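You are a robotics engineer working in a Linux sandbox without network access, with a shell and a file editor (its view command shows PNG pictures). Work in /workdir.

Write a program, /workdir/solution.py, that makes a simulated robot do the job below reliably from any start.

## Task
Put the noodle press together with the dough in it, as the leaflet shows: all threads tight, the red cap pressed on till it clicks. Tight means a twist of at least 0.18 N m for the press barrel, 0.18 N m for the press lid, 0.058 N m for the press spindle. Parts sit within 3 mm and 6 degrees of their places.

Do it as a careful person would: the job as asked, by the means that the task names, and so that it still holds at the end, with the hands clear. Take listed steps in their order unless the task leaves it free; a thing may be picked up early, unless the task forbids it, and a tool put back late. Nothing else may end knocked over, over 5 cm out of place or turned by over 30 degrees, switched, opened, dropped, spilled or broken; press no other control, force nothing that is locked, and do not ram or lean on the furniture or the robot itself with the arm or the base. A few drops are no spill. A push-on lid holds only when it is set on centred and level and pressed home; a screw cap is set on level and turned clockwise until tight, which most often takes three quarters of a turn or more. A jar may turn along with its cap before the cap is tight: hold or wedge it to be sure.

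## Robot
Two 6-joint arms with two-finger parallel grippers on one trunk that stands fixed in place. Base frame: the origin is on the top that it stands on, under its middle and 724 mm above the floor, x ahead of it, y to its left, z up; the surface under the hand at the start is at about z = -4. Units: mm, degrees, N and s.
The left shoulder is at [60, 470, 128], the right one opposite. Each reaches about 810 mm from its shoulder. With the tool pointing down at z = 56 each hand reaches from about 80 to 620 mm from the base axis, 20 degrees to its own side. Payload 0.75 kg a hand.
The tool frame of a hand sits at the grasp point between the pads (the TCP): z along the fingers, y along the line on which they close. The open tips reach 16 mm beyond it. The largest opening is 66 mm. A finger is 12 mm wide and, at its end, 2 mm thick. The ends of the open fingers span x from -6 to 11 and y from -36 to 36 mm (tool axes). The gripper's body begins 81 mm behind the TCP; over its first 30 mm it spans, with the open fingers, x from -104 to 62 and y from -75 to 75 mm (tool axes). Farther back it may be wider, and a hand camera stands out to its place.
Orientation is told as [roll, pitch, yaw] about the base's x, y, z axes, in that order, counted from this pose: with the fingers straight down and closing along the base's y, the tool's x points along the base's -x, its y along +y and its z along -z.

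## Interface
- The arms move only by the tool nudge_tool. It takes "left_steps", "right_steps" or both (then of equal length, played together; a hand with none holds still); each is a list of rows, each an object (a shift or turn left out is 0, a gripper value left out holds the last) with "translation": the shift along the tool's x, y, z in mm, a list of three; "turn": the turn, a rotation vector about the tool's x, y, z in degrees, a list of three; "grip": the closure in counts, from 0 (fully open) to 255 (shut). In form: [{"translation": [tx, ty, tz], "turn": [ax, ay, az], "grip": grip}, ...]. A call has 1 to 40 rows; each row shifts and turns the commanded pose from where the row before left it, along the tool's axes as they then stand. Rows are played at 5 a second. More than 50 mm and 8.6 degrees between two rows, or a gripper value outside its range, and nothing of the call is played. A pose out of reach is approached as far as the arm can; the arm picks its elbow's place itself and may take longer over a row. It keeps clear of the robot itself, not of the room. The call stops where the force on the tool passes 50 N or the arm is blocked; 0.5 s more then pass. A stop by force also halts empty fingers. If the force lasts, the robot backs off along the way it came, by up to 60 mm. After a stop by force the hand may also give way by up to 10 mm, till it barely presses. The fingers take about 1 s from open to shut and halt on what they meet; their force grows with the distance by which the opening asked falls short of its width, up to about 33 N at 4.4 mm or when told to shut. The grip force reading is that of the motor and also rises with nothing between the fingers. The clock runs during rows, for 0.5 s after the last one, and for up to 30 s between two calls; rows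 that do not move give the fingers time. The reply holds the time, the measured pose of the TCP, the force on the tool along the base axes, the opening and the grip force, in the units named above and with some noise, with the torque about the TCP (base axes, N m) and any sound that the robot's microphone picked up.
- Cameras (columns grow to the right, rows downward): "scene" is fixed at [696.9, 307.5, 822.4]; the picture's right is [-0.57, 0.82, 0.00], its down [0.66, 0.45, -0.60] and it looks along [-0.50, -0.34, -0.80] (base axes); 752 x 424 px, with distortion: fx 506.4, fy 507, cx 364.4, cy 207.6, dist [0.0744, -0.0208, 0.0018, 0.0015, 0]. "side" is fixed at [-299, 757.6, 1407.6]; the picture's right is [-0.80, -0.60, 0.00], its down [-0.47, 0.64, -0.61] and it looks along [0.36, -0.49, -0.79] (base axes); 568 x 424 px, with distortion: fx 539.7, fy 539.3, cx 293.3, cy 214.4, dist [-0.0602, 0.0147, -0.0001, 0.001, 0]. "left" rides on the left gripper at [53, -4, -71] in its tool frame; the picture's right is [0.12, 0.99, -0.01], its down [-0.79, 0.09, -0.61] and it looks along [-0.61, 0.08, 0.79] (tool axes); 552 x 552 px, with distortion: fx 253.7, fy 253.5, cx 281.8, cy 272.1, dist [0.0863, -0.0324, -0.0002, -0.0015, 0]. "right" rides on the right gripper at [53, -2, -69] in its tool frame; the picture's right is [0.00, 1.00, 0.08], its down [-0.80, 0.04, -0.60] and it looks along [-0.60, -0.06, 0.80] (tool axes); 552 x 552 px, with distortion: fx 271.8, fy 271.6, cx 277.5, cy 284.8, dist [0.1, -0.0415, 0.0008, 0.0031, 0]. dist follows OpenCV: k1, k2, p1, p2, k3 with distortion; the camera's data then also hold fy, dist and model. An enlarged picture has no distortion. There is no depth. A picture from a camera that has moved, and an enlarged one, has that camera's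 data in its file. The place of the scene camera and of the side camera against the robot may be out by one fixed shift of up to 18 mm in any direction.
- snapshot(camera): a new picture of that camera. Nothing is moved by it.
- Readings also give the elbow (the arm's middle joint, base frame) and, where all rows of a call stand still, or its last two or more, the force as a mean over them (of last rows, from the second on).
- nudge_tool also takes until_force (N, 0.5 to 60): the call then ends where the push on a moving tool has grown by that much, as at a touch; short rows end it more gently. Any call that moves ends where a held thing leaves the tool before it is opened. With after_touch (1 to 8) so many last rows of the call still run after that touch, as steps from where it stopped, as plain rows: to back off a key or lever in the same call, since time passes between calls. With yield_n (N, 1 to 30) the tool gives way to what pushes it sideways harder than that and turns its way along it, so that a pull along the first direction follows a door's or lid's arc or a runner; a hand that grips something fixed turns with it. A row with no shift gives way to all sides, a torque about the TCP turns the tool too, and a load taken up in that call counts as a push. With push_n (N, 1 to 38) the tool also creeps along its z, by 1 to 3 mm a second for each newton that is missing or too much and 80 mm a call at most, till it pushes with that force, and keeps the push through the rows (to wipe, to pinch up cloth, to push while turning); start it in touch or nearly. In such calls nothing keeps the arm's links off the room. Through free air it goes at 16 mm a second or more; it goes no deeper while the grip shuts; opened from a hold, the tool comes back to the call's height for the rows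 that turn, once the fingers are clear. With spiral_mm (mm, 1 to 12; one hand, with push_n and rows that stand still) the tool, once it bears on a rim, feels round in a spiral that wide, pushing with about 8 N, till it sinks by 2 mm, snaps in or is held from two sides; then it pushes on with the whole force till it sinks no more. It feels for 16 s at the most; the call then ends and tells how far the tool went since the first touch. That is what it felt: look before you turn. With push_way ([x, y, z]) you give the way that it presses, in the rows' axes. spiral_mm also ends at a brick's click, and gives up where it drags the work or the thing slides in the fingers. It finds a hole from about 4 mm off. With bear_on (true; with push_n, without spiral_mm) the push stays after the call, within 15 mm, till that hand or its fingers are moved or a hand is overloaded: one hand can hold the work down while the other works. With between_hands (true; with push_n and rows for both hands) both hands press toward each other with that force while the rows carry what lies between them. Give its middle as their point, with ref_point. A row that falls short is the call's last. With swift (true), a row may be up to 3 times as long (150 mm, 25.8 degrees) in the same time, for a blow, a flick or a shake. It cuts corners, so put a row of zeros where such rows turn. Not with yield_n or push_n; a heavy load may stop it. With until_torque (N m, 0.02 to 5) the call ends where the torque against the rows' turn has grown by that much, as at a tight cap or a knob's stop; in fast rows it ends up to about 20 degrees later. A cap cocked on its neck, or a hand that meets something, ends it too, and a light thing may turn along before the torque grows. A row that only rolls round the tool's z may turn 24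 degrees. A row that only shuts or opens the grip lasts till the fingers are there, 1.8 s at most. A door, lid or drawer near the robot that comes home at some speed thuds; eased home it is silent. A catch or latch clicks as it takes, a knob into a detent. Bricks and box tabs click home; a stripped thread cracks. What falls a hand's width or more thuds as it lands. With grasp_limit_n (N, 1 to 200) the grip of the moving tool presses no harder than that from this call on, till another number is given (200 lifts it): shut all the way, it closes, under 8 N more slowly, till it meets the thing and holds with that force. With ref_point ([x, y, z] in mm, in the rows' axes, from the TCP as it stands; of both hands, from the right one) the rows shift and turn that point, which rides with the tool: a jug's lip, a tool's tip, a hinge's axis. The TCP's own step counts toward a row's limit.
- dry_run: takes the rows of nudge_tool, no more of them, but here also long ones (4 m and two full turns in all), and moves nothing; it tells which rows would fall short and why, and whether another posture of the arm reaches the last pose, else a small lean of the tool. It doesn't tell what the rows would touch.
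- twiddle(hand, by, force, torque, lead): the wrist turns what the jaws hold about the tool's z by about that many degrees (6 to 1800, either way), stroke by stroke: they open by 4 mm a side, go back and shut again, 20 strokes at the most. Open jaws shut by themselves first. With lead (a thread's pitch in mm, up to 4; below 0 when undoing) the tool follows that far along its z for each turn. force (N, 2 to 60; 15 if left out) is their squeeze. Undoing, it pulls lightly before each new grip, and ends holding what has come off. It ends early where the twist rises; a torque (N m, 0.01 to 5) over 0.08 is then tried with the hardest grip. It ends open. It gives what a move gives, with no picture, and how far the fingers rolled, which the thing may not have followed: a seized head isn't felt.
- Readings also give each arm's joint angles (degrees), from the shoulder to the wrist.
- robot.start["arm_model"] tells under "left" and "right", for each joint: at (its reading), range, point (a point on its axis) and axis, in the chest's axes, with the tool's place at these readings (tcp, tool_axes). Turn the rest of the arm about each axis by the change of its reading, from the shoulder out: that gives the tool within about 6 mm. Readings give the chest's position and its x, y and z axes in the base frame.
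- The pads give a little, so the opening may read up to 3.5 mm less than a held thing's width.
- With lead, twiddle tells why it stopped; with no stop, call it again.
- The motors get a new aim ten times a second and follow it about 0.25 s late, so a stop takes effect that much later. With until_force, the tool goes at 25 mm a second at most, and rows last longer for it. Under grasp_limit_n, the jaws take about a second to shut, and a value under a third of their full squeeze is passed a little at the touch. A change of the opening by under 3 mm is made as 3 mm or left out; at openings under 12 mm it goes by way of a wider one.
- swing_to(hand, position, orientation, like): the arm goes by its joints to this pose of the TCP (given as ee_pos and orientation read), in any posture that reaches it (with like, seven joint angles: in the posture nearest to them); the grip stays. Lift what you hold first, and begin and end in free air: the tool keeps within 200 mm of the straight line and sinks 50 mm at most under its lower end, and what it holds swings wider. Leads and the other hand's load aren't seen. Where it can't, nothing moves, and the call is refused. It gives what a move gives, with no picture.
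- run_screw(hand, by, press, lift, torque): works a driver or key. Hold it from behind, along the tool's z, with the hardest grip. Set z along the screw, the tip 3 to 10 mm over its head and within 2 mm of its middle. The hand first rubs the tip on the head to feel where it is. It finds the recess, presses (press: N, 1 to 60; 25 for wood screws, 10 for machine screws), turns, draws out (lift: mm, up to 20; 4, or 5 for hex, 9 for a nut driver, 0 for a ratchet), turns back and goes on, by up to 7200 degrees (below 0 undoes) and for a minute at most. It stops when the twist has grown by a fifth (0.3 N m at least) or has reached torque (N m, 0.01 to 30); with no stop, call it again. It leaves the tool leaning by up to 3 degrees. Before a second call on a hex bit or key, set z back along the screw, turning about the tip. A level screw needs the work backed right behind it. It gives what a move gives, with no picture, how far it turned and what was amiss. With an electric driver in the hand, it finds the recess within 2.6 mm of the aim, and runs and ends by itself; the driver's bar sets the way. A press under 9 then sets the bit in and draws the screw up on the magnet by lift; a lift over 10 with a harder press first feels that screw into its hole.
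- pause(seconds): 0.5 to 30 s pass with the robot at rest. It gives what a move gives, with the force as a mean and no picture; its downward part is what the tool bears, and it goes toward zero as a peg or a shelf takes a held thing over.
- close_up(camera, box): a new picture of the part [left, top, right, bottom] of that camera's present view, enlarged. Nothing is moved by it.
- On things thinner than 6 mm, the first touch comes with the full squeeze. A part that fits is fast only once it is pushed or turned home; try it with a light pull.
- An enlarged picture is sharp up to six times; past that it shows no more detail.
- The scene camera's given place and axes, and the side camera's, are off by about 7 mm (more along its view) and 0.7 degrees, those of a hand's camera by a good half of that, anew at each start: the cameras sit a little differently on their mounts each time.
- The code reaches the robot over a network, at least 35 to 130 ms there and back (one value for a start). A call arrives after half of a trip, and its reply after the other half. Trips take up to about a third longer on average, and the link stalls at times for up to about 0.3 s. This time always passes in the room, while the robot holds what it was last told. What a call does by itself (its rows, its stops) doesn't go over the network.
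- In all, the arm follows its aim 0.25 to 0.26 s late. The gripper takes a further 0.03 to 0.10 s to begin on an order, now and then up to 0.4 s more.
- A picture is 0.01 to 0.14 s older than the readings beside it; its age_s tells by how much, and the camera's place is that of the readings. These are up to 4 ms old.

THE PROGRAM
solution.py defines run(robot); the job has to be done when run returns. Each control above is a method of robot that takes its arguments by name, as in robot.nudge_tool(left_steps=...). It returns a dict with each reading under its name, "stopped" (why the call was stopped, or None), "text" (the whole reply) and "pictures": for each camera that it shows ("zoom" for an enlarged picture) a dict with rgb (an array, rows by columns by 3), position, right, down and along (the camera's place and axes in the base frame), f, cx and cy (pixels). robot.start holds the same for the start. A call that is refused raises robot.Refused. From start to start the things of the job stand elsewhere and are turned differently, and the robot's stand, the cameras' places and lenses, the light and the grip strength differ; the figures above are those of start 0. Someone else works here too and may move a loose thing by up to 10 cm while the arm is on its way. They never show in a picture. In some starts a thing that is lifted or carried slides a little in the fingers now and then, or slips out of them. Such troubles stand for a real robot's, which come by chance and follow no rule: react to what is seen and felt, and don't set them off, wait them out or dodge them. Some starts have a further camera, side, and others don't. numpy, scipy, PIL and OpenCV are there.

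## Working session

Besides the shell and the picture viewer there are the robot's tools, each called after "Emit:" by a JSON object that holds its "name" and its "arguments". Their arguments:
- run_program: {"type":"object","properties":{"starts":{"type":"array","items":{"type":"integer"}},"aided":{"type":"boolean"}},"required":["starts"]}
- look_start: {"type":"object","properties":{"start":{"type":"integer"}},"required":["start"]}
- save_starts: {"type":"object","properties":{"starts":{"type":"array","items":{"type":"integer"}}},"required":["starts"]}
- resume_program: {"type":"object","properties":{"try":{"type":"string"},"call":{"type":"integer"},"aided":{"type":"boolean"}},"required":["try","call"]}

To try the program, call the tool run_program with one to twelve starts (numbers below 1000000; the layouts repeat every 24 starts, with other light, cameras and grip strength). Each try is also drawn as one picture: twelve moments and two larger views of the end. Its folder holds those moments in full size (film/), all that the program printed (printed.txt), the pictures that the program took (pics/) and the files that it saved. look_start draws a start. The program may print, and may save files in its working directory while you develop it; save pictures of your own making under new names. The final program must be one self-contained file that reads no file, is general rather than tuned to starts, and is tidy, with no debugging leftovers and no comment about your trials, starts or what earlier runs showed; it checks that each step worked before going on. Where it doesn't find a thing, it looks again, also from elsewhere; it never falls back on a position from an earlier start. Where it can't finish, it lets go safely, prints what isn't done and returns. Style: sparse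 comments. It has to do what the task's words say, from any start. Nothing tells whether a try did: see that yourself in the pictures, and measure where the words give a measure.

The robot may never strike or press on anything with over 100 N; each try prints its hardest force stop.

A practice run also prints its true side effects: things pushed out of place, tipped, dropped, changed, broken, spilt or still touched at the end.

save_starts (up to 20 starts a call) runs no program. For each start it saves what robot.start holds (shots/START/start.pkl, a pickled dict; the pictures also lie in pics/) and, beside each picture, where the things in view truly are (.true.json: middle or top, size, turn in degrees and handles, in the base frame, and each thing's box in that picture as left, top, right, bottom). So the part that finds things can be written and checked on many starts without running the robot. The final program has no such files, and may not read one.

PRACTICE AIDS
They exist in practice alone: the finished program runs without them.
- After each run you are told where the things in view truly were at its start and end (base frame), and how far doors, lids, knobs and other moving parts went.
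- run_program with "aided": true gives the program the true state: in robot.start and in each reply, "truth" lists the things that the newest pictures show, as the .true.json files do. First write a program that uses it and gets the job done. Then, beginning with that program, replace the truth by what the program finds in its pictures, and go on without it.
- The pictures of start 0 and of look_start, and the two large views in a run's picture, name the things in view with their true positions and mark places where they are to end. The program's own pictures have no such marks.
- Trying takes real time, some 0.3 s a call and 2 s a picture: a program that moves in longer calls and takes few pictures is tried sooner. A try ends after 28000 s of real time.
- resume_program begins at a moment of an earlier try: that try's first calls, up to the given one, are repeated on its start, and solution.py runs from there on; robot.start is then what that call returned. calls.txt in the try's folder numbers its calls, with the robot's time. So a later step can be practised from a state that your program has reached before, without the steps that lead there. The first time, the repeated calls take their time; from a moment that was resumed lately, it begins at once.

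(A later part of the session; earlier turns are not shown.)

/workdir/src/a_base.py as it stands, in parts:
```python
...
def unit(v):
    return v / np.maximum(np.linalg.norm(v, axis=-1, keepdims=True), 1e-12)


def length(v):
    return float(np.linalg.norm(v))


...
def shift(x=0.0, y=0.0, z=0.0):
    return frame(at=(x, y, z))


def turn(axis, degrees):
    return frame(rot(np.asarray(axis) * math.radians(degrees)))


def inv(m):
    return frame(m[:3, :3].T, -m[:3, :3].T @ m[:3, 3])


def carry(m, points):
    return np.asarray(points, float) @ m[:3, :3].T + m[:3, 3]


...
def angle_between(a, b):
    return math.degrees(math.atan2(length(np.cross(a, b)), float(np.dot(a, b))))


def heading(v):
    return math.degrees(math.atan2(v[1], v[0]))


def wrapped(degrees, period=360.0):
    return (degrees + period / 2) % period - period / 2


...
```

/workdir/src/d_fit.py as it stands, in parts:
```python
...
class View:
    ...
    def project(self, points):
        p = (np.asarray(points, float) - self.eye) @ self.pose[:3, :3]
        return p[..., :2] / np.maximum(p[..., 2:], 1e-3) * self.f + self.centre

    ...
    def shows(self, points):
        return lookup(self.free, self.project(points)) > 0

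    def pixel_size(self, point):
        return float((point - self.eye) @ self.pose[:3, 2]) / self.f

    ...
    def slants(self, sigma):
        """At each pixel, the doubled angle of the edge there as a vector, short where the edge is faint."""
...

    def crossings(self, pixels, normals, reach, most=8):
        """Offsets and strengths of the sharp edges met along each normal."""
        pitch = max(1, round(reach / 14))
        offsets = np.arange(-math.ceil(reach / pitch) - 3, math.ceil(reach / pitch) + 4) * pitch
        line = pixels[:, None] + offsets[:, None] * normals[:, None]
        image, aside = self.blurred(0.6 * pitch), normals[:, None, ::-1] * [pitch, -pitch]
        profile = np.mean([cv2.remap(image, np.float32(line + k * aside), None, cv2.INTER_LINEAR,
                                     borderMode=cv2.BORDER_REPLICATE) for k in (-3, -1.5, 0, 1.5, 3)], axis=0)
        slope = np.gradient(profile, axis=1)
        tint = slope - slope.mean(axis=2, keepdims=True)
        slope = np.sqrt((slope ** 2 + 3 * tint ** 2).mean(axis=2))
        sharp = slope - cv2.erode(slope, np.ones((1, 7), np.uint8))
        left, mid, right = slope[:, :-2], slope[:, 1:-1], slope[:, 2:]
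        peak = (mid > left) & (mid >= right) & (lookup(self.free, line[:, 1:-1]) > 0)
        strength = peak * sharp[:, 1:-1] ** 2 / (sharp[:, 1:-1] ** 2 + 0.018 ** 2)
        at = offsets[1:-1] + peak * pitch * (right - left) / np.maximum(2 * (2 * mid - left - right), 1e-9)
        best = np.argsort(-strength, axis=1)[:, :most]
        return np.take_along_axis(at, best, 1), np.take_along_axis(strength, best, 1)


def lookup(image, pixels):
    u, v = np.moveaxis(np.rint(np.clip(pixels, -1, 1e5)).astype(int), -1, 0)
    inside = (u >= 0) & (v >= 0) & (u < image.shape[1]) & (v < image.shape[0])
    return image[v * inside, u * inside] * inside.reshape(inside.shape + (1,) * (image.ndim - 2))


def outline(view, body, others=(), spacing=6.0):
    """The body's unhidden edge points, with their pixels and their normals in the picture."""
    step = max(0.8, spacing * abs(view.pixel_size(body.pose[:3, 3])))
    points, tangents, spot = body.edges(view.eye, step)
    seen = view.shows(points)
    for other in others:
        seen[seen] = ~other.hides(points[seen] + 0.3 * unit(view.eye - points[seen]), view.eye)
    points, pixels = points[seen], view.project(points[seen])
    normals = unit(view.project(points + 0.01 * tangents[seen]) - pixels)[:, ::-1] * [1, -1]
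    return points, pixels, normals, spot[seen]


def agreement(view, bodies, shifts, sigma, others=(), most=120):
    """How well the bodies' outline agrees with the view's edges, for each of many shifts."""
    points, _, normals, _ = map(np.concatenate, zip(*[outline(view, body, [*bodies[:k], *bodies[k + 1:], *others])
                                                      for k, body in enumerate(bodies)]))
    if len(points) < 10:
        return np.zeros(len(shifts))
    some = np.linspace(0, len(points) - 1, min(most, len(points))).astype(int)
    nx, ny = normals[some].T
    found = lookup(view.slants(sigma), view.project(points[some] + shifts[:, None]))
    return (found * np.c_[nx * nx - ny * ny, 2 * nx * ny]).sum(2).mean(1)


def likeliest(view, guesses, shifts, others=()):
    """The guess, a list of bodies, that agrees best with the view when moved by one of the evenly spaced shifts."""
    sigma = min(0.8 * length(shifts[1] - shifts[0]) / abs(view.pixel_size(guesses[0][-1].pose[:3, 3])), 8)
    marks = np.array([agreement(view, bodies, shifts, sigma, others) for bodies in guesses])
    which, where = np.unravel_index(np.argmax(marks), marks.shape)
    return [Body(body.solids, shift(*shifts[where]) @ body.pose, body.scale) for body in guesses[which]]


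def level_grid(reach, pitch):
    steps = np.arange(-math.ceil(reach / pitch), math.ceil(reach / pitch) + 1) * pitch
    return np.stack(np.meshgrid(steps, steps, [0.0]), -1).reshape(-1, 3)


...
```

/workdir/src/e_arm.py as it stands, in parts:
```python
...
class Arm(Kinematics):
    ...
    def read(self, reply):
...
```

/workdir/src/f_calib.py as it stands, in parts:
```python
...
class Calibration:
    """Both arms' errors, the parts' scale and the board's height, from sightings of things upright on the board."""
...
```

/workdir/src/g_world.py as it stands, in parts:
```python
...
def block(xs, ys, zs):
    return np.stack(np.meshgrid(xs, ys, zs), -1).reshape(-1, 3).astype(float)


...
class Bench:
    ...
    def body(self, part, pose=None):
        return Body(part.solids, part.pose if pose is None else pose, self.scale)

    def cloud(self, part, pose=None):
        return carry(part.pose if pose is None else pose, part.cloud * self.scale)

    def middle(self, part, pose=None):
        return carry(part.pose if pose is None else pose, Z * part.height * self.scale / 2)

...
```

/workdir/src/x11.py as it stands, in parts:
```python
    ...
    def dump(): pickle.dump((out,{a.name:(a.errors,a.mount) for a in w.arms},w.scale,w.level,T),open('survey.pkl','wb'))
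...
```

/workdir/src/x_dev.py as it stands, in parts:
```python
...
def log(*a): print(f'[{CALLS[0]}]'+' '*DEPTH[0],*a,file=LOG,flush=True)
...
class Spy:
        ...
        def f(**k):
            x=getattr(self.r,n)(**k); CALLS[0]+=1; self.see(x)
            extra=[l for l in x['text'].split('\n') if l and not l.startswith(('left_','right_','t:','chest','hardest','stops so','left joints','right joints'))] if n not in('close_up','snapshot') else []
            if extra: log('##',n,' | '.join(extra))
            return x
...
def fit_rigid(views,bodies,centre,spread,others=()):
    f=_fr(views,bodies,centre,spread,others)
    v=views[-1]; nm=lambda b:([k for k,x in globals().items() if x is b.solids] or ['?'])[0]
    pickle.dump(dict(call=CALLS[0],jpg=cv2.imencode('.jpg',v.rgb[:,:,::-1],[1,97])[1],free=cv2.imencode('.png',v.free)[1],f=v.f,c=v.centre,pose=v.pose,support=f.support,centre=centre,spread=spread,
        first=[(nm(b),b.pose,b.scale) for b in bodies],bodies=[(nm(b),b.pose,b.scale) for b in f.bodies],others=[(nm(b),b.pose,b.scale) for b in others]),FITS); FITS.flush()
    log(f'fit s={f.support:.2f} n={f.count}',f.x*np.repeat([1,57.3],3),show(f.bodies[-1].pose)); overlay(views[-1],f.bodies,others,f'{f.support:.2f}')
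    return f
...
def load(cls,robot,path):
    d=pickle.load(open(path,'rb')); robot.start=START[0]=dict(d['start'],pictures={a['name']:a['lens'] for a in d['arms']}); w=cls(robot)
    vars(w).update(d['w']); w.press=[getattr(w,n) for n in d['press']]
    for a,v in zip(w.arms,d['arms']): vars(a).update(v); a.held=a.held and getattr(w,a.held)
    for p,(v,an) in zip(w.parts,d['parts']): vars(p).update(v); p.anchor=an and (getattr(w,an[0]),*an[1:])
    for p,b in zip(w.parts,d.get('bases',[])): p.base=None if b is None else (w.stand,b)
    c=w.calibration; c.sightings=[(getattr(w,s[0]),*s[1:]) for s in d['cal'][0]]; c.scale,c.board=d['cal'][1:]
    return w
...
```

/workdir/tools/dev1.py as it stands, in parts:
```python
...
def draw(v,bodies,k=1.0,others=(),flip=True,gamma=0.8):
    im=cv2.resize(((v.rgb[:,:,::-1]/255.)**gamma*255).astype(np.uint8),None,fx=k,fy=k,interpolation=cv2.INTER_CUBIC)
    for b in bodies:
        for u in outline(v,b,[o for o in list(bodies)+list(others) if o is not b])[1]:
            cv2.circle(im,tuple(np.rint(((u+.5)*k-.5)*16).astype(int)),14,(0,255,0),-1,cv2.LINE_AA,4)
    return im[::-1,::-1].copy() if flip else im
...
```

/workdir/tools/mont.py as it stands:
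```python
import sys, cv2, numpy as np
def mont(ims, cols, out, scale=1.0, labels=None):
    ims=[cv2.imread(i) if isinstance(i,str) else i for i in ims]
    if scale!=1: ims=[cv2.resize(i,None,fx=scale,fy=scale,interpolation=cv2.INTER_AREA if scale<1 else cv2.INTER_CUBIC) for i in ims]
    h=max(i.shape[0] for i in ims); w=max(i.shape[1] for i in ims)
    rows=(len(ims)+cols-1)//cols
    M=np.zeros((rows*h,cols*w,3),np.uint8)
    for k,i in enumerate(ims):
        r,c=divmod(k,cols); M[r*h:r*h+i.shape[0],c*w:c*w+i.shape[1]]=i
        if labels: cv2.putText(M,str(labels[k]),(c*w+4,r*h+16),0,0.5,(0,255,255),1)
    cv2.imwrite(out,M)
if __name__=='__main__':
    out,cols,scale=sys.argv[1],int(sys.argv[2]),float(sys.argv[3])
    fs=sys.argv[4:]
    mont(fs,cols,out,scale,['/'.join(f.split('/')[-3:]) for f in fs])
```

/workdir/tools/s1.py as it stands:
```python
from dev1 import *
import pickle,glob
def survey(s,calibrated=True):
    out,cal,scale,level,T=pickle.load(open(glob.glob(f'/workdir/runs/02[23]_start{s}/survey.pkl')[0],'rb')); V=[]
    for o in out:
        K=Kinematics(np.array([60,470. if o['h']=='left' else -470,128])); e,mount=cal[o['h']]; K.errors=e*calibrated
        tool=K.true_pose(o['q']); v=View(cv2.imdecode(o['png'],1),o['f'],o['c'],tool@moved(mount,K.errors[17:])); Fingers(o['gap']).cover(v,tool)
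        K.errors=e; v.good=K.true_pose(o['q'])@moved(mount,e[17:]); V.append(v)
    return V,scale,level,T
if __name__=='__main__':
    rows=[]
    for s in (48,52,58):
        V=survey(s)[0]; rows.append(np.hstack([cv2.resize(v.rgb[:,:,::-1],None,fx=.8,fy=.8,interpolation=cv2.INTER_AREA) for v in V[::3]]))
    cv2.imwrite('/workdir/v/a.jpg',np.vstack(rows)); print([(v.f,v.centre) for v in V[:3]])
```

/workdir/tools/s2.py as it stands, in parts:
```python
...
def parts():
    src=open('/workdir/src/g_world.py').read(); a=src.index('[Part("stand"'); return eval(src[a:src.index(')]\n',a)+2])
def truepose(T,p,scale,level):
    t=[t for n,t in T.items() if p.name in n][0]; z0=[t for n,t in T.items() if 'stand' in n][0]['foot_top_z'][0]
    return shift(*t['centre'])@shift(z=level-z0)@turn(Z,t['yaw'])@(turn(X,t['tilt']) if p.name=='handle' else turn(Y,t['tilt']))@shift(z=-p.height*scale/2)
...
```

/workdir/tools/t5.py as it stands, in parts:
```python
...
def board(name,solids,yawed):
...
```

```bash
cd /workdir && git log --oneline 2>/dev/null | head -3; [ -d .git ] || (git init -q . && printf 'runs/\nshots/\nv/\nstart*/\n__pycache__/\n' > .gitignore && git add -A >/dev/null && git -c user.name=a -c user.email=a@a commit -qm base; echo done)
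mv src/i_hands.py src/j_hands.py; mv src/j_press.py src/l_press.py
cat > src/i_seek.py <<'E'


# ---------------------------------------------------------------- searching

# Each part's redness, blueness and brightness against the board's wood, as logarithms.
TINTS = {"cap": (0.61, 0.03, -0.7), "die": (0.03, -0.43, 0.0), "stand": (-0.13, 0.25, -0.05),
         "piston": (-0.15, 0.3, 0.35), "dough": (-0.09, 0.07, 0.22), "lid": (-0.08, 0.08, -0.11),
         "barrel": (-0.12, 0.25, 0.02), "handle": (-0.09, 0.2, -0.61), "spindle": (-0.08, 0.17, -0.28)}


def skin(solids, count=48):
    """Points spread evenly over the solids' faces."""
    faces = [(solid, i) for solid in solids for i in range(len(solid.a))]
    area = np.cumsum([0] + [length(solid.d[i]) * (solid.a[i, 0] + solid.d[i, 0] / 2) for solid, i in faces])
    points = []
    for k, u in enumerate(np.interp((np.arange(count) + 0.5) / count * area[-1], area, range(len(area)))):
        solid, i = faces[int(u)]
        r, z = solid.a[i] + u % 1 * solid.d[i]
        points.append(carry(solid.place @ turn(Z, 137.5 * k), [r, 0, z]))
    return np.array(points)


class Seeker(Watcher):
    """Searches the whole board for the parts."""

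    def rests(self, part):
        """The poses in which the part may rest with its middle over the origin."""
        poses = []
        for tilt in {self.barrel: (93,)}.get(part, (0,)):
            for yaw in range(0, 360 if tilt % 180 else 180 if part is self.handle else 1, 12):
                pose = turn(Z, yaw) @ turn(Y, tilt) @ shift(z=-part.height * self.scale / 2)
                poses.append(shift(z=7 * (part is self.handle) - self.cloud(part, pose)[:, 2].min()) @ pose)
        return poses

    def tint_map(self, view):
        red, green, blue = np.moveaxis(np.log(view.rgb.astype(np.float32) + 10), 2, 0)
        tints = np.dstack([red - green, blue - green, green])
        wood = carry(self.board, block(np.linspace(-80, 80, 20), np.linspace(-330, 330, 60), [self.level]))
        return (tints - np.median(lookup(tints, view.project(wood[view.shows(wood)])), 0)) * view.free[..., None]

    def candidates(self, view, tints, part):
        """Marks and poses for the places where the view has the part's colour, fitted to the edges there."""
        usual, points, rests = np.array(TINTS[part.name]), skin(part.solids) * self.scale, self.rests(part)

        def oddness(places):
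            tint = lookup(tints, view.project(places)).mean(-2)
            return np.linalg.norm((tint - usual) / ([0.025, 0.04, 0.11] + abs(usual) * [0.1, 0.2, 0.05]), axis=-1)

        spots = block(np.arange(40, 640, 6), np.arange(-540, 540, 6), [self.level])
        spots = spots[view.shows(spots) & (np.linalg.norm((spots - view.eye)[:, :2], axis=1) < 420)]
        plain = np.linalg.norm(lookup(cv2.blur(tints, (3, 3)), view.project(spots + Z * 10)) * [3, 3, 1], axis=1) < 0.25
        spots = spots[~plain] if len(rests) > 1 else spots
        odd, found = np.array([oddness(spots[:, None] + carry(pose, points)) for pose in rests]), []
        for _ in range(3):
            best = np.argmin(odd.min(0))
            if odd[:, best].min() > 5:
                break
            guesses = [[self.body(part, shift(*spots[best]) @ pose)] for pose in rests]
            bodies = likeliest(view, guesses, level_grid(12, 2))
            fit = fit_rigid([view], bodies, shift(*self.middle(part, bodies[0].pose)), [2, 2, 5, 0.03, 0.03, 0.06])
            o = oddness(carry(fit.bodies[0].pose, points))
            found.append((fit.support, agreement(view, fit.bodies, np.zeros((1, 3)), 1.0)[0], o, view.shows(self.cloud(part, fit.bodies[0].pose)).mean(), fit.count, _, fit.bodies[0].pose))
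            odd[:, np.linalg.norm(spots - spots[best], axis=1) < 25] = math.inf
        return found
E
cat > tools/s3.py <<'E'
from s2 import *
import time,sys
def bench(cls,scale=.955,level=7.):
    w=cls.__new__(cls); w.parts=parts()
    for p in w.parts: setattr(w,p.name,p)
    w.calibration=Calibration([]); w.calibration.scale=scale; w.calibration.board=level; w.board=shift(318,-28); w.press=[w.stand]; return w
if __name__=='__main__':
  R=[]
  for s in map(int,sys.argv[2:]):
    V,scale,level,T=survey(s,False); w=bench(Seeker); V=V[::3]; t=time.time(); M=[w.tint_map(v) for v in V]
    for n in TINTS:
        p=getattr(w,n); m=w.middle(p,truepose(T,p,scale,level))
        for k,(v,c) in enumerate(zip(V,M)):
            for *f,pose in w.candidates(v,c,p):
                e=length((w.middle(p,v.good@inv(v.pose)@pose)-m)[:2]); R.append((s,n,k,e,*f))
                if e<25: cv2.fillConvexPoly(c,cv2.convexHull(np.int32(v.project(w.cloud(p,pose)))),(0,0,0))
    print(s,time.time()-t)
  pickle.dump(R,open(sys.argv[1],'wb'))
E
cd tools; export OMP_NUM_THREADS=1; (python s3.py /tmp/r1.pkl 48 49 50 51 52 53 54 55 & python s3.py /tmp/r2.pkl 56 57 58 59 60 61 62; wait) | tail -3
python - <<'E'
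import pickle,numpy as np
np.set_printoptions(precision=2,suppress=True,linewidth=200)
R=pickle.load(open('/tmp/r1.pkl','rb'))+pickle.load(open('/tmp/r2.pkl','rb'))
for n in dict.fromkeys(r[1] for r in R):
    sc=lambda r:(r[4]+r[5])/2-.04*r[6]-.5*(1-r[7])
    print(n)
    for ok in (1,0): print('  ',np.array([max([sc(r) for r in R if r[0]==s and r[1]==n and (r[3]<25)==ok] or [-1]) for s in range(48,63)]))
E
```

```text
done
53 7.932079792022705
54 8.48787236213684
55 7.906324625015259
cap
   [0.77 0.65 0.77 0.53 0.77 0.45 0.69 0.57 0.6  0.61 0.77 0.76 0.73 0.6  0.72]
   [-1.   -1.    0.63 -1.   -1.   -1.   -1.    0.18 -1.   -1.   -1.   -1.   -1.   -1.   -1.  ]
die
   [0.81 0.78 0.77 0.8  0.8  0.78 0.83 0.72 0.84 0.82 0.86 0.79 0.7  0.81 0.8 ]
   [-1.    0.3   0.51  0.11  0.26  0.17  0.29  0.1   0.    0.04  0.02  0.08  0.09 -1.    0.2 ]
stand
   [0.72 0.67 0.66 0.41 0.61 0.66 0.69 0.64 0.68 0.63 0.67 0.66 0.56 0.67 0.56]
   [0.17 0.21 0.25 0.28 0.25 0.18 0.18 0.22 0.21 0.16 0.19 0.2  0.22 0.32 0.23]
piston
   [-1.   -1.    0.76  0.69  0.69  0.68  0.67  0.74  0.7   0.76  0.83  0.67  0.67  0.66  0.79]
   [0.17 0.26 0.28 0.32 0.27 0.16 0.26 0.17 0.19 0.42 0.16 0.24 0.27 0.21 0.47]
dough
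   [0.75 0.91 0.9  0.82 0.81 0.78 0.82 0.89 0.66 0.73 0.88 0.91 0.73 0.52 0.77]
   [0.71 0.73 0.35 0.55 0.54 0.68 0.21 0.56 0.47 0.14 0.21 0.63 0.61 0.2  0.56]
lid
   [ 0.73  0.66  0.69  0.67  0.78  0.68  0.51  0.7   0.69  0.7   0.61  0.69 -1.    0.76  0.66]
   [0.12 0.16 0.27 0.09 0.26 0.2  0.2  0.27 0.29 0.08 0.17 0.28 0.08 0.14 0.3 ]
barrel
   [ 0.68  0.51  0.54  0.61  0.68  0.6   0.58  0.46  0.55  0.34 -1.    0.35  0.56  0.56  0.68]
   [0.35 0.26 0.31 0.37 0.44 0.33 0.43 0.36 0.4  0.26 0.42 0.31 0.37 0.4  0.39]
handle
   [-1.    0.62  0.63  0.61 -1.   -1.    0.57 -1.   -1.    0.48  0.64  0.62 -1.    0.64  0.57]
   [0.14 0.18 0.11 0.29 0.16 0.18 0.15 0.14 0.24 0.14 0.12 0.14 0.19 0.17 0.26]
spindle
   [ 0.47 -1.   -1.    0.46 -1.    0.36  0.49  0.33  0.46  0.47  0.19  0.4   0.33 -1.    0.44]
   [0.28 0.24 0.34 0.25 0.33 0.21 0.24 0.29 0.28 0.23 0.4  0.23 0.3  0.33 0.26]bash: git: command not found
```

```bash
cd /workdir/tools && cat > s4.py <<'E'
from s3 import *
np.set_printoptions(precision=2,suppress=True,linewidth=200)
ims=[]
for a in sys.argv[1:]:
    s,n=a.split(':'); V,scale,level,T=survey(int(s),False); w=bench(Seeker); p=getattr(w,n); m=truepose(T,p,scale,level); row=[]
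    for k,v in enumerate(V[::3]):
        pose=v.pose@inv(v.good)@m; c=w.middle(p,pose)
        if not v.shows(c) or length((c-v.eye)[:2])>420: continue
        t=lookup(w.tint_map(v),v.project(carry(pose,skin(p.solids)*scale))).mean(0)
        print(a,k,'tint',t,'usual',TINTS[n],'dz',round(pose[2,3]-7,1),'tilt',round(angle_between(pose[:3,2],m[:3,2]),1))
        im=cv2.getRectSubPix(v.rgb[:,:,::-1].copy(),(110,110),tuple(v.project(c))); im=cv2.resize(im,None,fx=2,fy=2,interpolation=2); cv2.putText(im,f'{a} {k}',(2,14),0,.5,(0,255,255)); ims.append(im)
from mont import mont
mont(ims,7,'/workdir/v/a.jpg')
E
python s4.py 48:piston 49:piston 50:cap 60:lid 58:barrel 57:barrel 48:handle 52:handle 53:handle 49:spindle 50:spindle 52:spindle 61:spindle
```

```text
48:piston 0 tint [-0.13  0.33  0.38] usual (-0.15, 0.3, 0.35) dz 0.6 tilt 1.6
48:piston 1 tint [-0.12  0.33  0.32] usual (-0.15, 0.3, 0.35) dz -2.2 tilt 1.6
49:piston 0 tint [-0.11  0.28  0.28] usual (-0.15, 0.3, 0.35) dz -4.1 tilt 2.8
49:piston 1 tint [-0.12  0.29  0.32] usual (-0.15, 0.3, 0.35) dz -1.2 tilt 3.0
50:cap 0 tint [ 0.42  0.09 -0.55] usual (0.61, 0.03, -0.7) dz -0.0 tilt 4.4
50:cap 1 tint [ 0.46  0.15 -0.41] usual (0.61, 0.03, -0.7) dz 0.1 tilt 4.2
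50:cap 2 tint [ 0.4   0.04 -0.64] usual (0.61, 0.03, -0.7) dz -18.3 tilt 4.2
50:cap 3 tint [ 0.29  0.06 -0.44] usual (0.61, 0.03, -0.7) dz -27.4 tilt 4.0
60:lid 0 tint [ 0.02 -0.1  -0.4 ] usual (-0.08, 0.08, -0.11) dz 15.4 tilt 1.9
60:lid 2 tint [-0.08  0.11  0.12] usual (-0.08, 0.08, -0.11) dz 1.5 tilt 1.0
60:lid 3 tint [-0.06  0.08 -0.14] usual (-0.08, 0.08, -0.11) dz 4.0 tilt 1.0
58:barrel 1 tint [-0.1   0.25  0.05] usual (-0.12, 0.25, 0.02) dz 33.4 tilt 1.2
57:barrel 0 tint [-0.11  0.36  0.03] usual (-0.12, 0.25, 0.02) dz 36.8 tilt 1.8
57:barrel 1 tint [-0.14  0.44  0.19] usual (-0.12, 0.25, 0.02) dz 35.3 tilt 1.7
48:handle 2 tint [-0.09  0.26 -0.49] usual (-0.09, 0.2, -0.61) dz 3.2 tilt 2.9
48:handle 3 tint [-0.09  0.24 -0.6 ] usual (-0.09, 0.2, -0.61) dz 6.6 tilt 3.0
52:handle 2 tint [-0.07  0.15 -0.42] usual (-0.09, 0.2, -0.61) dz 5.2 tilt 3.0
52:handle 3 tint [-0.09  0.18 -0.46] usual (-0.09, 0.2, -0.61) dz -2.9 tilt 3.0
53:handle 2 tint [-0.02  0.04 -0.34] usual (-0.09, 0.2, -0.61) dz 5.3 tilt 3.1
53:handle 3 tint [-0.03  0.05 -0.62] usual (-0.09, 0.2, -0.61) dz -1.0 tilt 3.1
49:spindle 3 tint [-0.07  0.16 -0.19] usual (-0.08, 0.17, -0.28) dz -0.7 tilt 3.4
50:spindle 2 tint [-0.03  0.07 -0.47] usual (-0.08, 0.17, -0.28) dz 12.8 tilt 4.2
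50:spindle 3 tint [-0.1   0.18 -0.36] usual (-0.08, 0.17, -0.28) dz 3.8 tilt 4.0
52:spindle 2 tint [ 0.    0.02 -0.26] usual (-0.08, 0.17, -0.28) dz 6.7 tilt 3.1
52:spindle 3 tint [-0.08  0.13 -0.36] usual (-0.08, 0.17, -0.28) dz -2.0 tilt 3.1
61:spindle 2 tint [-0.04  0.09 -0.37] usual (-0.08, 0.17, -0.28) dz -2.5 tilt 2.4
61:spindle 3 tint [-0.14  0.23 -0.25] usual (-0.08, 0.17, -0.28) dz -3.1 tilt 2.4
```

View /workdir/v/a.jpg

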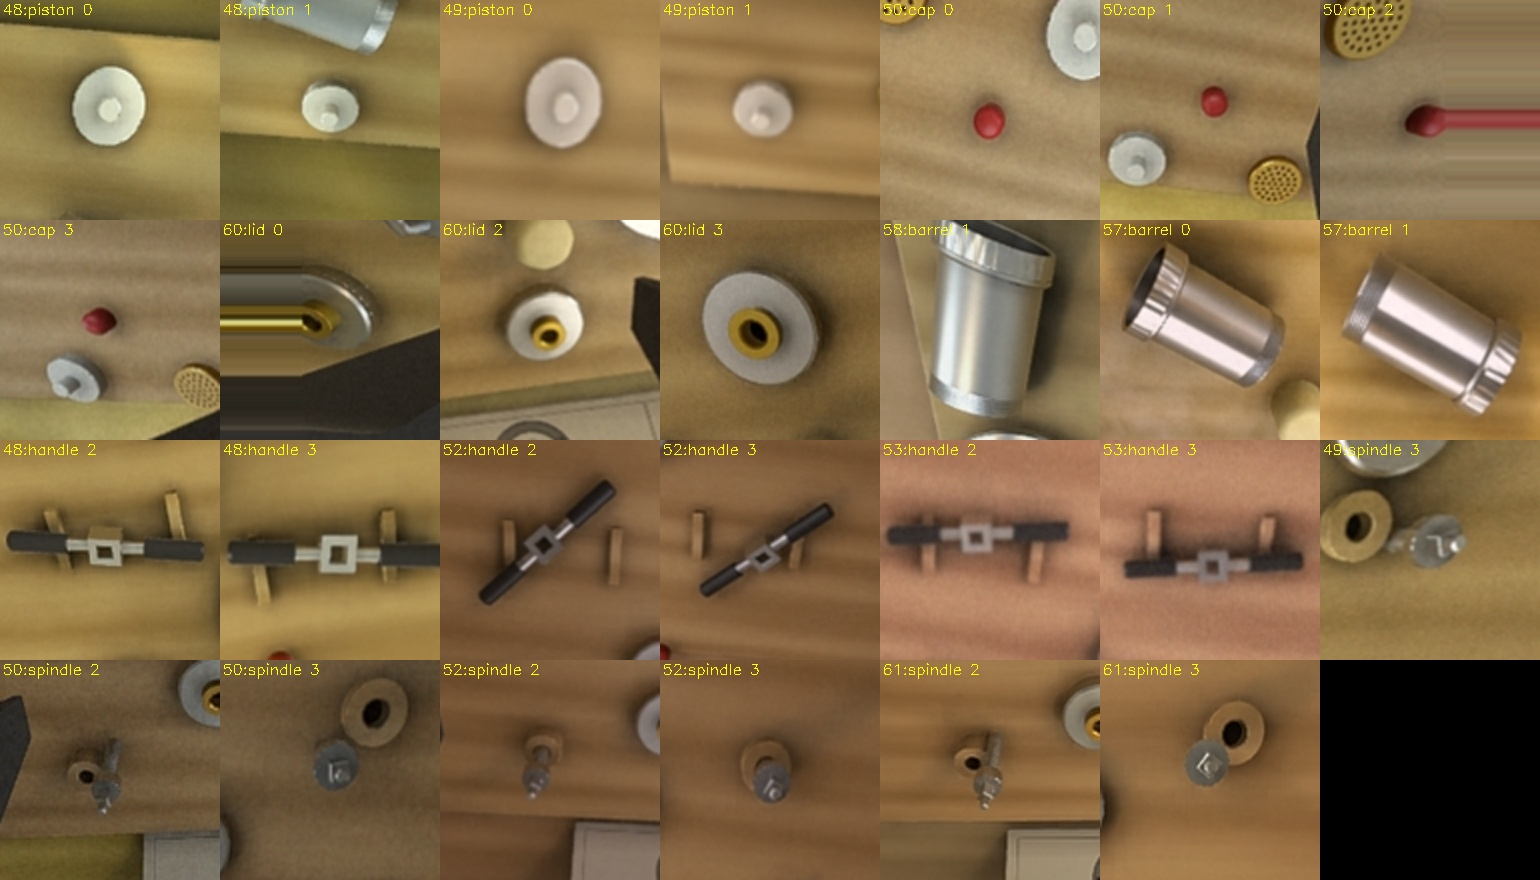

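```bash
cd /workdir && mkdir -p bak && cp -r src bak/src0 && python - <<'E'
s=open('src/i_seek.py').read()
a=s.index("        spots = block(")
s=s[:a]+'''        spots = block(np.arange(40, 640, 5), np.arange(-540, 540, 5), [self.level])
        spots = spots[view.shows(spots) & (np.linalg.norm((spots - view.eye)[:, :2], axis=1) < 420)]
        striking = cv2.dilate(np.linalg.norm(tints * [3, 3, 1], axis=2), np.ones((5, 5))) > 0.3
        spots = spots[lookup(striking, view.project(spots + Z * 10)) | (len(rests) == 1)]
        odd, rough = np.array([oddness(spots[:, None] + carry(pose, points[::2])) for pose in rests]), []
        while len(rough) < 25 and odd.size and odd.min() < 6:
            best = np.argmin(odd.min(0))
            guesses = [[self.body(part, shift(*spots[best]) @ rests[k])] for k in np.argsort(odd[:, best])[:K]]
            rough.append(likeliest(view, guesses, level_grid(14, 2), others))
            odd[:, np.linalg.norm(spots - spots[best], axis=1) < 18] = math.inf
        found = []
        def first(bodies): return agreement(view, bodies, np.zeros((1, 3)), 1.5, others)[0] - 0.04 * oddness(carry(bodies[0].pose, points))
        for _, bodies in enumerate(sorted(rough, key=first)[:-4:-1]):
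            if len(rests) > 1:
                spot = self.middle(part, bodies[0].pose)[:2]
                bodies = likeliest(view, [[self.body(part, shift(*spot, self.level) @ pose)] for pose in rests], level_grid(14, 2), others)
            fit = fit_rigid([view], bodies, shift(*self.middle(part, bodies[0].pose)), [2, 2, 5, 0.03, 0.03, 0.06], others)
            o = oddness(carry(fit.bodies[0].pose, points))
            found.append((fit.support, agreement(view, fit.bodies, np.zeros((1, 3)), 1.0, others)[0], o, view.shows(self.cloud(part, fit.bodies[0].pose)).mean(), fit.count, _, fit.bodies[0].pose))
        return found
K=2
'''
s=s.replace("tints, part):","tints, part, others=()):")
open('src/i_seek.py','w').write(s)
s=open('src/d_fit.py').read()
s=s.replace("""    sigma = min(0.8 * length(shifts[1] - shifts[0]) / abs(view.pixel_size(guesses[0][-1].pose[:3, 3])), 8)
""","""    pitch = length(shifts[1] - shifts[0]) / abs(view.pixel_size(guesses[0][-1].pose[:3, 3]))
    sigma = np.clip(round(1.6 * pitch) / 2, 1, 8)
""")
open('src/d_fit.py','w').write(s)
s=open('tools/s3.py').read()
s=s.replace("V=V[::3]; t","V=[v for k,v in enumerate(V) if (k%3==0)!=bool(os.environ.get('TILES'))]; t").replace("import time,sys","import time,sys,os").replace("e<25","e<35")
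open('tools/s3.py','w').write(s)
E
cat > tools/s3.sh <<'F'
cd /workdir/tools; export OMP_NUM_THREADS=1; (python s3.py /tmp/r1.pkl 48 49 50 51 52 53 54 55 & python s3.py /tmp/r2.pkl 56 57 58 59 60 61 62; wait) | tail -1
python - <<'E'
import pickle,numpy as np
np.set_printoptions(precision=2,suppress=True,linewidth=200)
R=pickle.load(open('/tmp/r1.pkl','rb'))+pickle.load(open('/tmp/r2.pkl','rb'))
for n in dict.fromkeys(r[1] for r in R):
    sc=lambda r:(r[4]+r[5])/2-.04*r[6]-.5*(1-r[7])
    for ok in (1,0): print(f'{n if ok else "":8s}',*['%5.2f'%max([sc(r) for r in R if r[0]==s and r[1]==n and (r[3]<35)==ok] or [0]) for s in range(48,63)])
E
F
bash tools/s3.sh; TILES=1 bash tools/s3.sh
```

```text
55 10.732633113861084
cap       0.77  0.64  0.76  0.53  0.77  0.50  0.69  0.57  0.60  0.61  0.77  0.76  0.72  0.61  0.72
          0.00  0.00  0.00  0.00  0.00  0.07 -0.03  0.20  0.07 -0.00  0.00  0.07  0.00  0.25  0.02
die       0.82  0.78  0.77  0.81  0.80  0.79  0.84  0.72  0.84  0.82  0.86  0.78  0.70  0.82  0.79
          0.00  0.00  0.13  0.20  0.10  0.25  0.32  0.32  0.06  0.05  0.04  0.30  0.37  0.00  0.33
stand     0.72  0.69  0.66  0.55  0.61  0.66  0.69  0.64  0.68  0.63  0.67  0.66  0.70  0.69  0.57
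          0.22  0.21  0.24  0.30  0.26  0.26  0.19  0.25  0.21  0.17  0.19  0.19  0.27  0.31  0.24
piston    0.78  0.65  0.76  0.69  0.69  0.73  0.70  0.74  0.70  0.76  0.83  0.67  0.67  0.66  0.79
          0.27  0.33  0.60  0.33  0.33  0.23  0.40  0.31  0.15 -0.00  0.16  0.30  0.30  0.19  0.28
dough     0.75  0.91  0.90  0.82  0.82  0.78  0.84  0.89  0.90  0.74  0.88  0.90  0.73  0.60  0.77
          0.54  0.73  0.54  0.53  0.55  0.50  0.21  0.58  0.55  0.34  0.31  0.66  0.60  0.27  0.63
lid       0.72  0.66  0.72  0.67  0.78  0.68  0.58  0.71  0.68  0.70  0.67  0.69  0.71  0.76  0.68
          0.19  0.19  0.31  0.21  0.24  0.09  0.14  0.27  0.21  0.13  0.18  0.00  0.17  0.15  0.27
barrel    0.58  0.51  0.54  0.30  0.68  0.61  0.56  0.46  0.56  0.65  0.64  0.47  0.57  0.37  0.47
          0.37  0.41  0.35  0.39  0.44  0.43  0.44  0.36  0.40  0.28  0.41  0.40  0.38  0.37  0.37
handle    0.59  0.62  0.63  0.62  0.60  0.56  0.58  0.63  0.58  0.51  0.65  0.63  0.65  0.63  0.59
          0.25  0.23  0.20  0.15  0.30  0.12  0.13  0.28  0.06  0.22  0.05  0.14  0.16  0.29  0.21
spindle   0.47  0.45  0.38  0.46  0.00  0.37  0.47  0.31  0.47  0.46  0.45  0.43  0.40  0.19  0.44
          0.17  0.24  0.20  0.12  0.38  0.15  0.28  0.26  0.22  0.19  0.33  0.19  0.26  0.32  0.21
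55 18.4146249294281
cap       0.76  0.67  0.75  0.53  0.82  0.52  0.63  0.58  0.55  0.64  0.72  0.81  0.80  0.59  0.72
          0.00  0.00  0.00  0.00  0.00  0.04 -0.01  0.15  0.05  0.01  0.00  0.07  0.00  0.00  0.02
die       0.78  0.77  0.73  0.80  0.79  0.75  0.83  0.79  0.82  0.80  0.83  0.81  0.79  0.81  0.79
          0.23  0.40  0.13  0.18  0.30  0.21  0.30  0.17  0.07  0.14  0.25  0.33  0.36  0.28  0.17
stand     0.73  0.70  0.70  0.57  0.69  0.70  0.69  0.69  0.71  0.64  0.69  0.71  0.74  0.67  0.60
          0.05  0.07  0.21  0.25  0.08  0.13  0.19  0.05  0.03  0.09  0.09 -0.01  0.10  0.16  0.19
piston    0.79  0.75  0.75  0.70  0.70  0.72  0.73  0.73  0.72  0.73  0.77  0.68  0.71  0.66  0.73
          0.17  0.32  0.57  0.31  0.25  0.37  0.18  0.27  0.16  0.41  0.23  0.35  0.30  0.22  0.25
dough     0.80  0.91  0.90  0.85  0.84  0.77  0.85  0.89  0.91  0.81  0.90  0.90  0.76  0.71  0.80
          0.57  0.76  0.55  0.57  0.56  0.49  0.42  0.57  0.50  0.46  0.43  0.67  0.53  0.54  0.60
lid       0.77  0.74  0.75  0.72  0.77  0.67  0.66  0.77  0.72  0.71  0.69  0.72  0.76  0.74  0.72
          0.20  0.18  0.20  0.33  0.15  0.13  0.11  0.15  0.19  0.12  0.13  0.13  0.14  0.18  0.27
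barrel    0.69  0.57  0.57  0.60  0.71  0.64  0.66  0.26  0.62  0.69  0.69  0.53  0.64  0.30  0.66
          0.36  0.35  0.33  0.41  0.42  0.43  0.35  0.27  0.28  0.27  0.49  0.31  0.38  0.31  0.38
handle    0.60  0.58  0.69  0.68  0.63  0.58  0.61  0.63  0.60  0.56  0.65  0.64  0.66  0.64  0.59
          0.25  0.19  0.30  0.22  0.16  0.22  0.15  0.19  0.15  0.18  0.16  0.11  0.28  0.24  0.19
spindle   0.56  0.45  0.56  0.52  0.41  0.46  0.56  0.46  0.52  0.52  0.51  0.48  0.47  0.45  0.52
          0.17  0.16  0.29  0.28  0.25  0.14  0.25  0.24  0.22  0.24  0.32  0.24  0.27  0.33  0.29
```

```bash
cd /workdir/tools && cat > s5.py <<'E'
from s3 import *
from mont import mont
R=pickle.load(open('/tmp/r1.pkl','rb'))+pickle.load(open('/tmp/r2.pkl','rb')); ims=[]
sc=lambda r:(r[4]+r[5])/2-.04*r[6]-.5*(1-r[7])
for a in sys.argv[1:]:
    s,n,ok=a.split(':'); r=max([r for r in R if r[0]==int(s) and r[1]==n and (r[3]<35)==int(ok)],key=sc)
    v=[v for k,v in enumerate(survey(int(s),False)[0]) if k%3][r[2]]; w=bench(Seeker); p=getattr(w,n)
    im=cv2.getRectSubPix(draw(v,[w.body(p,r[-1])],flip=False),(200,200),tuple(v.project(w.middle(p,r[-1]))))
    cv2.putText(im,a,(2,14),0,.5,(0,255,255)); cv2.putText(im,'%.2f %.2f %.1f %.2f %d'%r[4:9],(2,194),0,.45,(0,255,255)); ims.append(im)
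mont(ims,7,'/workdir/v/a.jpg')
E
python s5.py 50:piston:0 48:dough:0 49:dough:0 50:dough:0 51:dough:0 52:dough:0 59:dough:0 62:dough:0 51:barrel:0 52:barrel:0 53:barrel:0 58:barrel:0 55:barrel:1 61:barrel:1
```

```text
Traceback (most recent call last):
  File "/workdir/tools/s5.py", line 8, in <module>
    im=cv2.getRectSubPix(draw(v,[w.body(p,r[-1])],flip=False),(200,200),tuple(v.project(w.middle(p,r[-1]))))
                         ~~~~^^^^^^^^^^^^^^^^^^^^^^^^^^^^^^^^
  File "/workdir/tools/dev1.py", line 10, in draw
    for u in outline(v,b,[o for o in list(bodies)+list(others) if o is not b])[1]:
             ~~~~~~~^^^^^^^^^^^^^^^^^^^^^^^^^^^^^^^^^^^^^^^^^^^^^^^^^^^^^^^^^^
  File "/workdir/src/d_fit.py", line 78, in outline
    step = max(0.8, spacing * abs(view.pixel_size(body.pose[:3, 3])))
                                                  ~~~~~~~~~^^^^^^^
TypeError: 'int' object is not subscriptable
```

View /workdir/v/a.jpg

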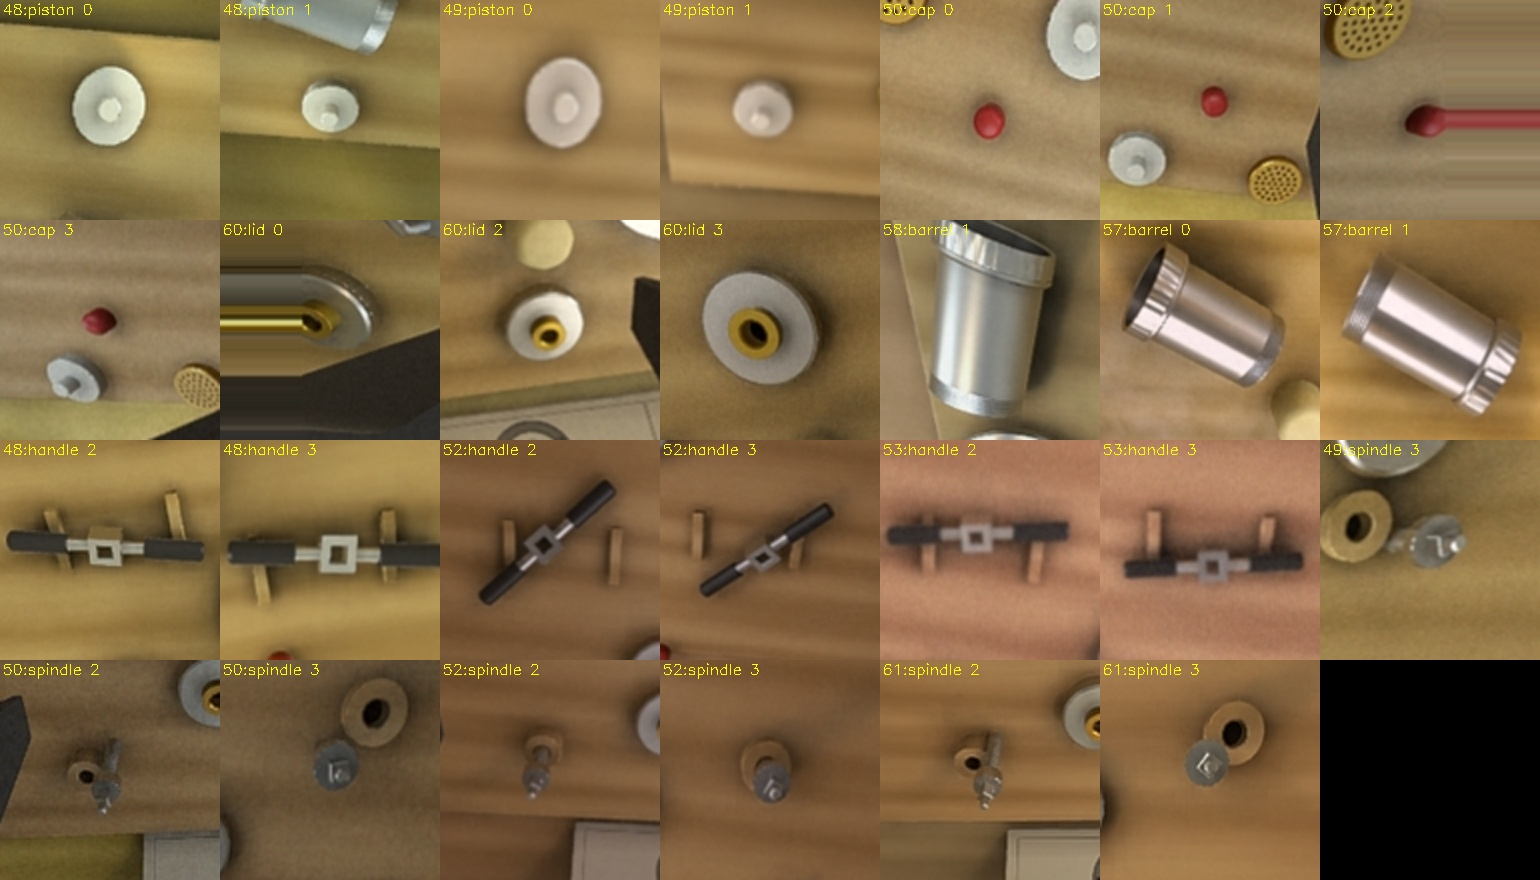

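```bash
cd /workdir/tools && sed -i 's/R.append((s,n,k,e,\*f))/R.append((s,n,k,e,*f,pose))/' s3.py && TILES=1 bash s3.sh >/dev/null; python s5.py 50:piston:0 48:dough:0 49:dough:0 50:dough:0 51:dough:0 52:dough:0 59:dough:0 62:dough:0 51:barrel:0 52:barrel:0 53:barrel:0 58:barrel:0 55:barrel:1 61:barrel:1
```

```text
(no output)
```

View /workdir/v/a.jpg

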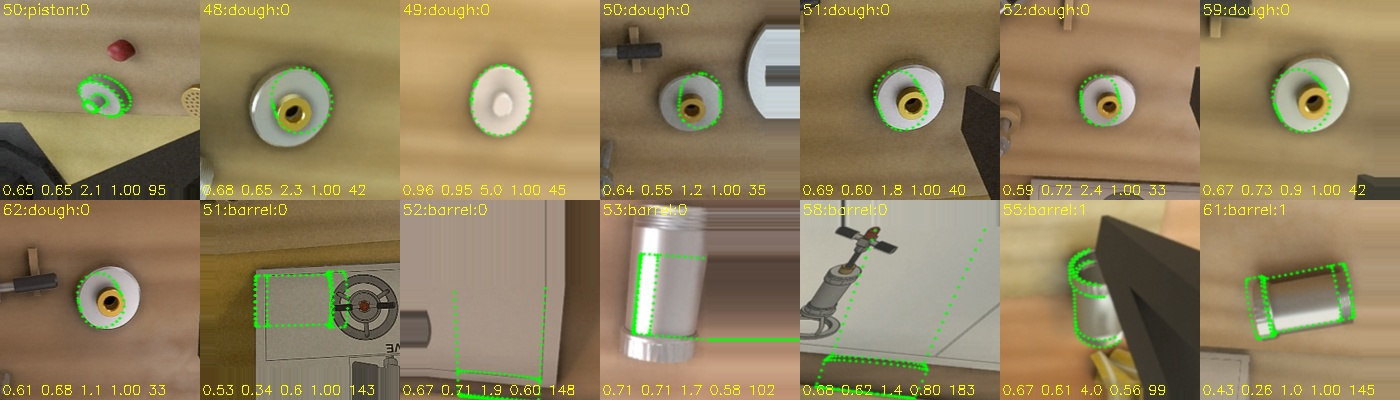

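```bash
cd /workdir && python - <<'E'
s=open('src/d_fit.py').read()
old=s[s.index("    some = np.linspace(0, len(points) - 1"):s.index("def likeliest")]
new='''    some = np.linspace(0, len(points) - 1, min(most, len(points))).astype(int)
    return view.likeness(points[some] + shifts[:, None], normals[some])


'''
s=s.replace(old,new)
s=s.replace('''    def crossings(self''','''    def normals(self, points, tangents):
        return unit(self.project(points + 0.01 * tangents) - self.project(points))[:, ::-1] * [1, -1]

    def likeness(self, points, normals):
        """From -1 to 1, how well the edges at these points agree with the given normals."""
        nx, ny = normals.T
        return (lookup(self.slants(sigma), self.project(points)) * np.c_[nx * nx - ny * ny, 2 * nx * ny]).sum(-1).mean(-1)

    def crossings(self''').replace("def likeness(self, points, normals)","def likeness(self, points, normals, sigma)").replace("normals[some])","normals[some], sigma)")
s=s.replace('''        return (lookup(self.slants(sigma), self.project(points)) * np.c_[nx * nx - ny * ny, 2 * nx * ny]).sum(-1).mean(-1)
''','''        found = lookup(self.slants(sigma), self.project(points))
        return (found * np.c_[nx * nx - ny * ny, 2 * nx * ny]).sum(-1).mean(-1)
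''')
s=s.replace('''    points, pixels = points[seen], view.project(points[seen])
    normals = unit(view.project(points + 0.01 * tangents[seen]) - pixels)[:, ::-1] * [1, -1]
    return points, pixels, normals, spot[seen]
''','''    return points[seen], view.project(points[seen]), view.normals(points[seen], tangents[seen]), spot[seen]
''')
open('src/d_fit.py','w').write(s)
s=open('src/i_seek.py').read()
s=s.replace('''"dough": (-0.09, 0.07, 0.22), "lid": (-0.08, 0.08, -0.11),
         "barrel": (-0.12, 0.25, 0.02), ''','''"lid": (-0.08, 0.08, -0.11), "barrel": (-0.12, 0.25, 0.02),
         "dough": (-0.09, 0.07, 0.22), ''')
s=s.replace('''    def tint_map(''','''    def find_board(self, views):
        corners = np.array([[1, 1, 0], [-1, 1, 0], [-1, -1, 0], [1, -1, 0], [1, 1, 0]]) * BOARD * self.scale
        rim = np.vstack([np.linspace(a, b, 25) for a, b in zip(corners, corners[1:])]) + Z * self.level
        tangents = np.repeat(unit(np.diff(corners, axis=0)), 25, axis=0)
        for reach, sigma in ((120, 5), (24, 2)):
            shifts, found = level_grid(reach, reach / 16), []
            for yaw in np.linspace(-0.1, 0.1, 17) * reach:
                pose = self.board @ turn(Z, yaw)
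                points = carry(pose, rim)
                marks = sum(view.likeness(points + shifts[:, None], view.normals(points, tangents @ pose[:3, :3].T), sigma)
                            for view in views)
                found.append((marks.max(), shift(*shifts[np.argmax(marks)]) @ pose))
            self.board = max(found, key=lambda f: f[0])[1]

    def tint_map(''')
open('src/i_seek.py','w').write(s)
open('src/c_parts.py','a').write("BOARD = np.array([170.0, 410.0, 12.0])  # half its depth, half its length, its thickness\n")
E
cat > tools/s6.py <<'E'
from s3 import *
np.set_printoptions(precision=1,suppress=True,linewidth=200)
for s in range(48,63):
    o=[]
    for cal in (0,1):
        V,scale,level,T=survey(s,cal); w=bench(Seeker,*((scale,level) if cal else ())); w.find_board([v for k,v in enumerate(V) if k%3]); b=T['beech board']
        o+=[w.board[:2,3]-b['centre'][:2],round(wrapped(heading(w.board[:3,0])-b['yaw']-90),1)]
    print(s,*o)
E
cd tools; time python s6.py
```

```text
48 [1.5 4.5] -1.6 [-1.5 -3. ] -0.1
49 [  0.5 -21.5] 1.3 [-1.  4.] 0.7
50 [ 12.  -35.5] 0.9 [ 4.5 -1. ] -0.3
51 [ 7. -1.] 2.3 [-8.   0.5] -0.4
52 [21.5 -9.5] 0.9 [-2.5 -2. ] 0.6
53 [ 1.5 26.5] 0.5 [-6.  -6.5] -0.7
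54 [ 15.5 -15.5] -0.9 [-7. -2.] -1.2
55 [3.  0.5] -0.7 [0. 2.] 0.5
56 [12.5  9.5] -1.5 [-5.5 -1. ] -0.3
57 [10.5  2. ] -0.1 [-6.  2.] -0.1
58 [24.5  0. ] -1.1 [-4.  0.] -0.8
59 [-25.5 -10. ] 1.9 [-1.5 -2.5] 0.1
60 [-4. 14.] -1.4 [0.5 2. ] -1.4
61 [-5.  -4.5] -1.1 [2.5 1.5] -0.5
62 [33. -9.] -1.1 [-3. -3.] -0.2
real	1m23.438s
user	1m22.989s
sys	0m0.421s
```

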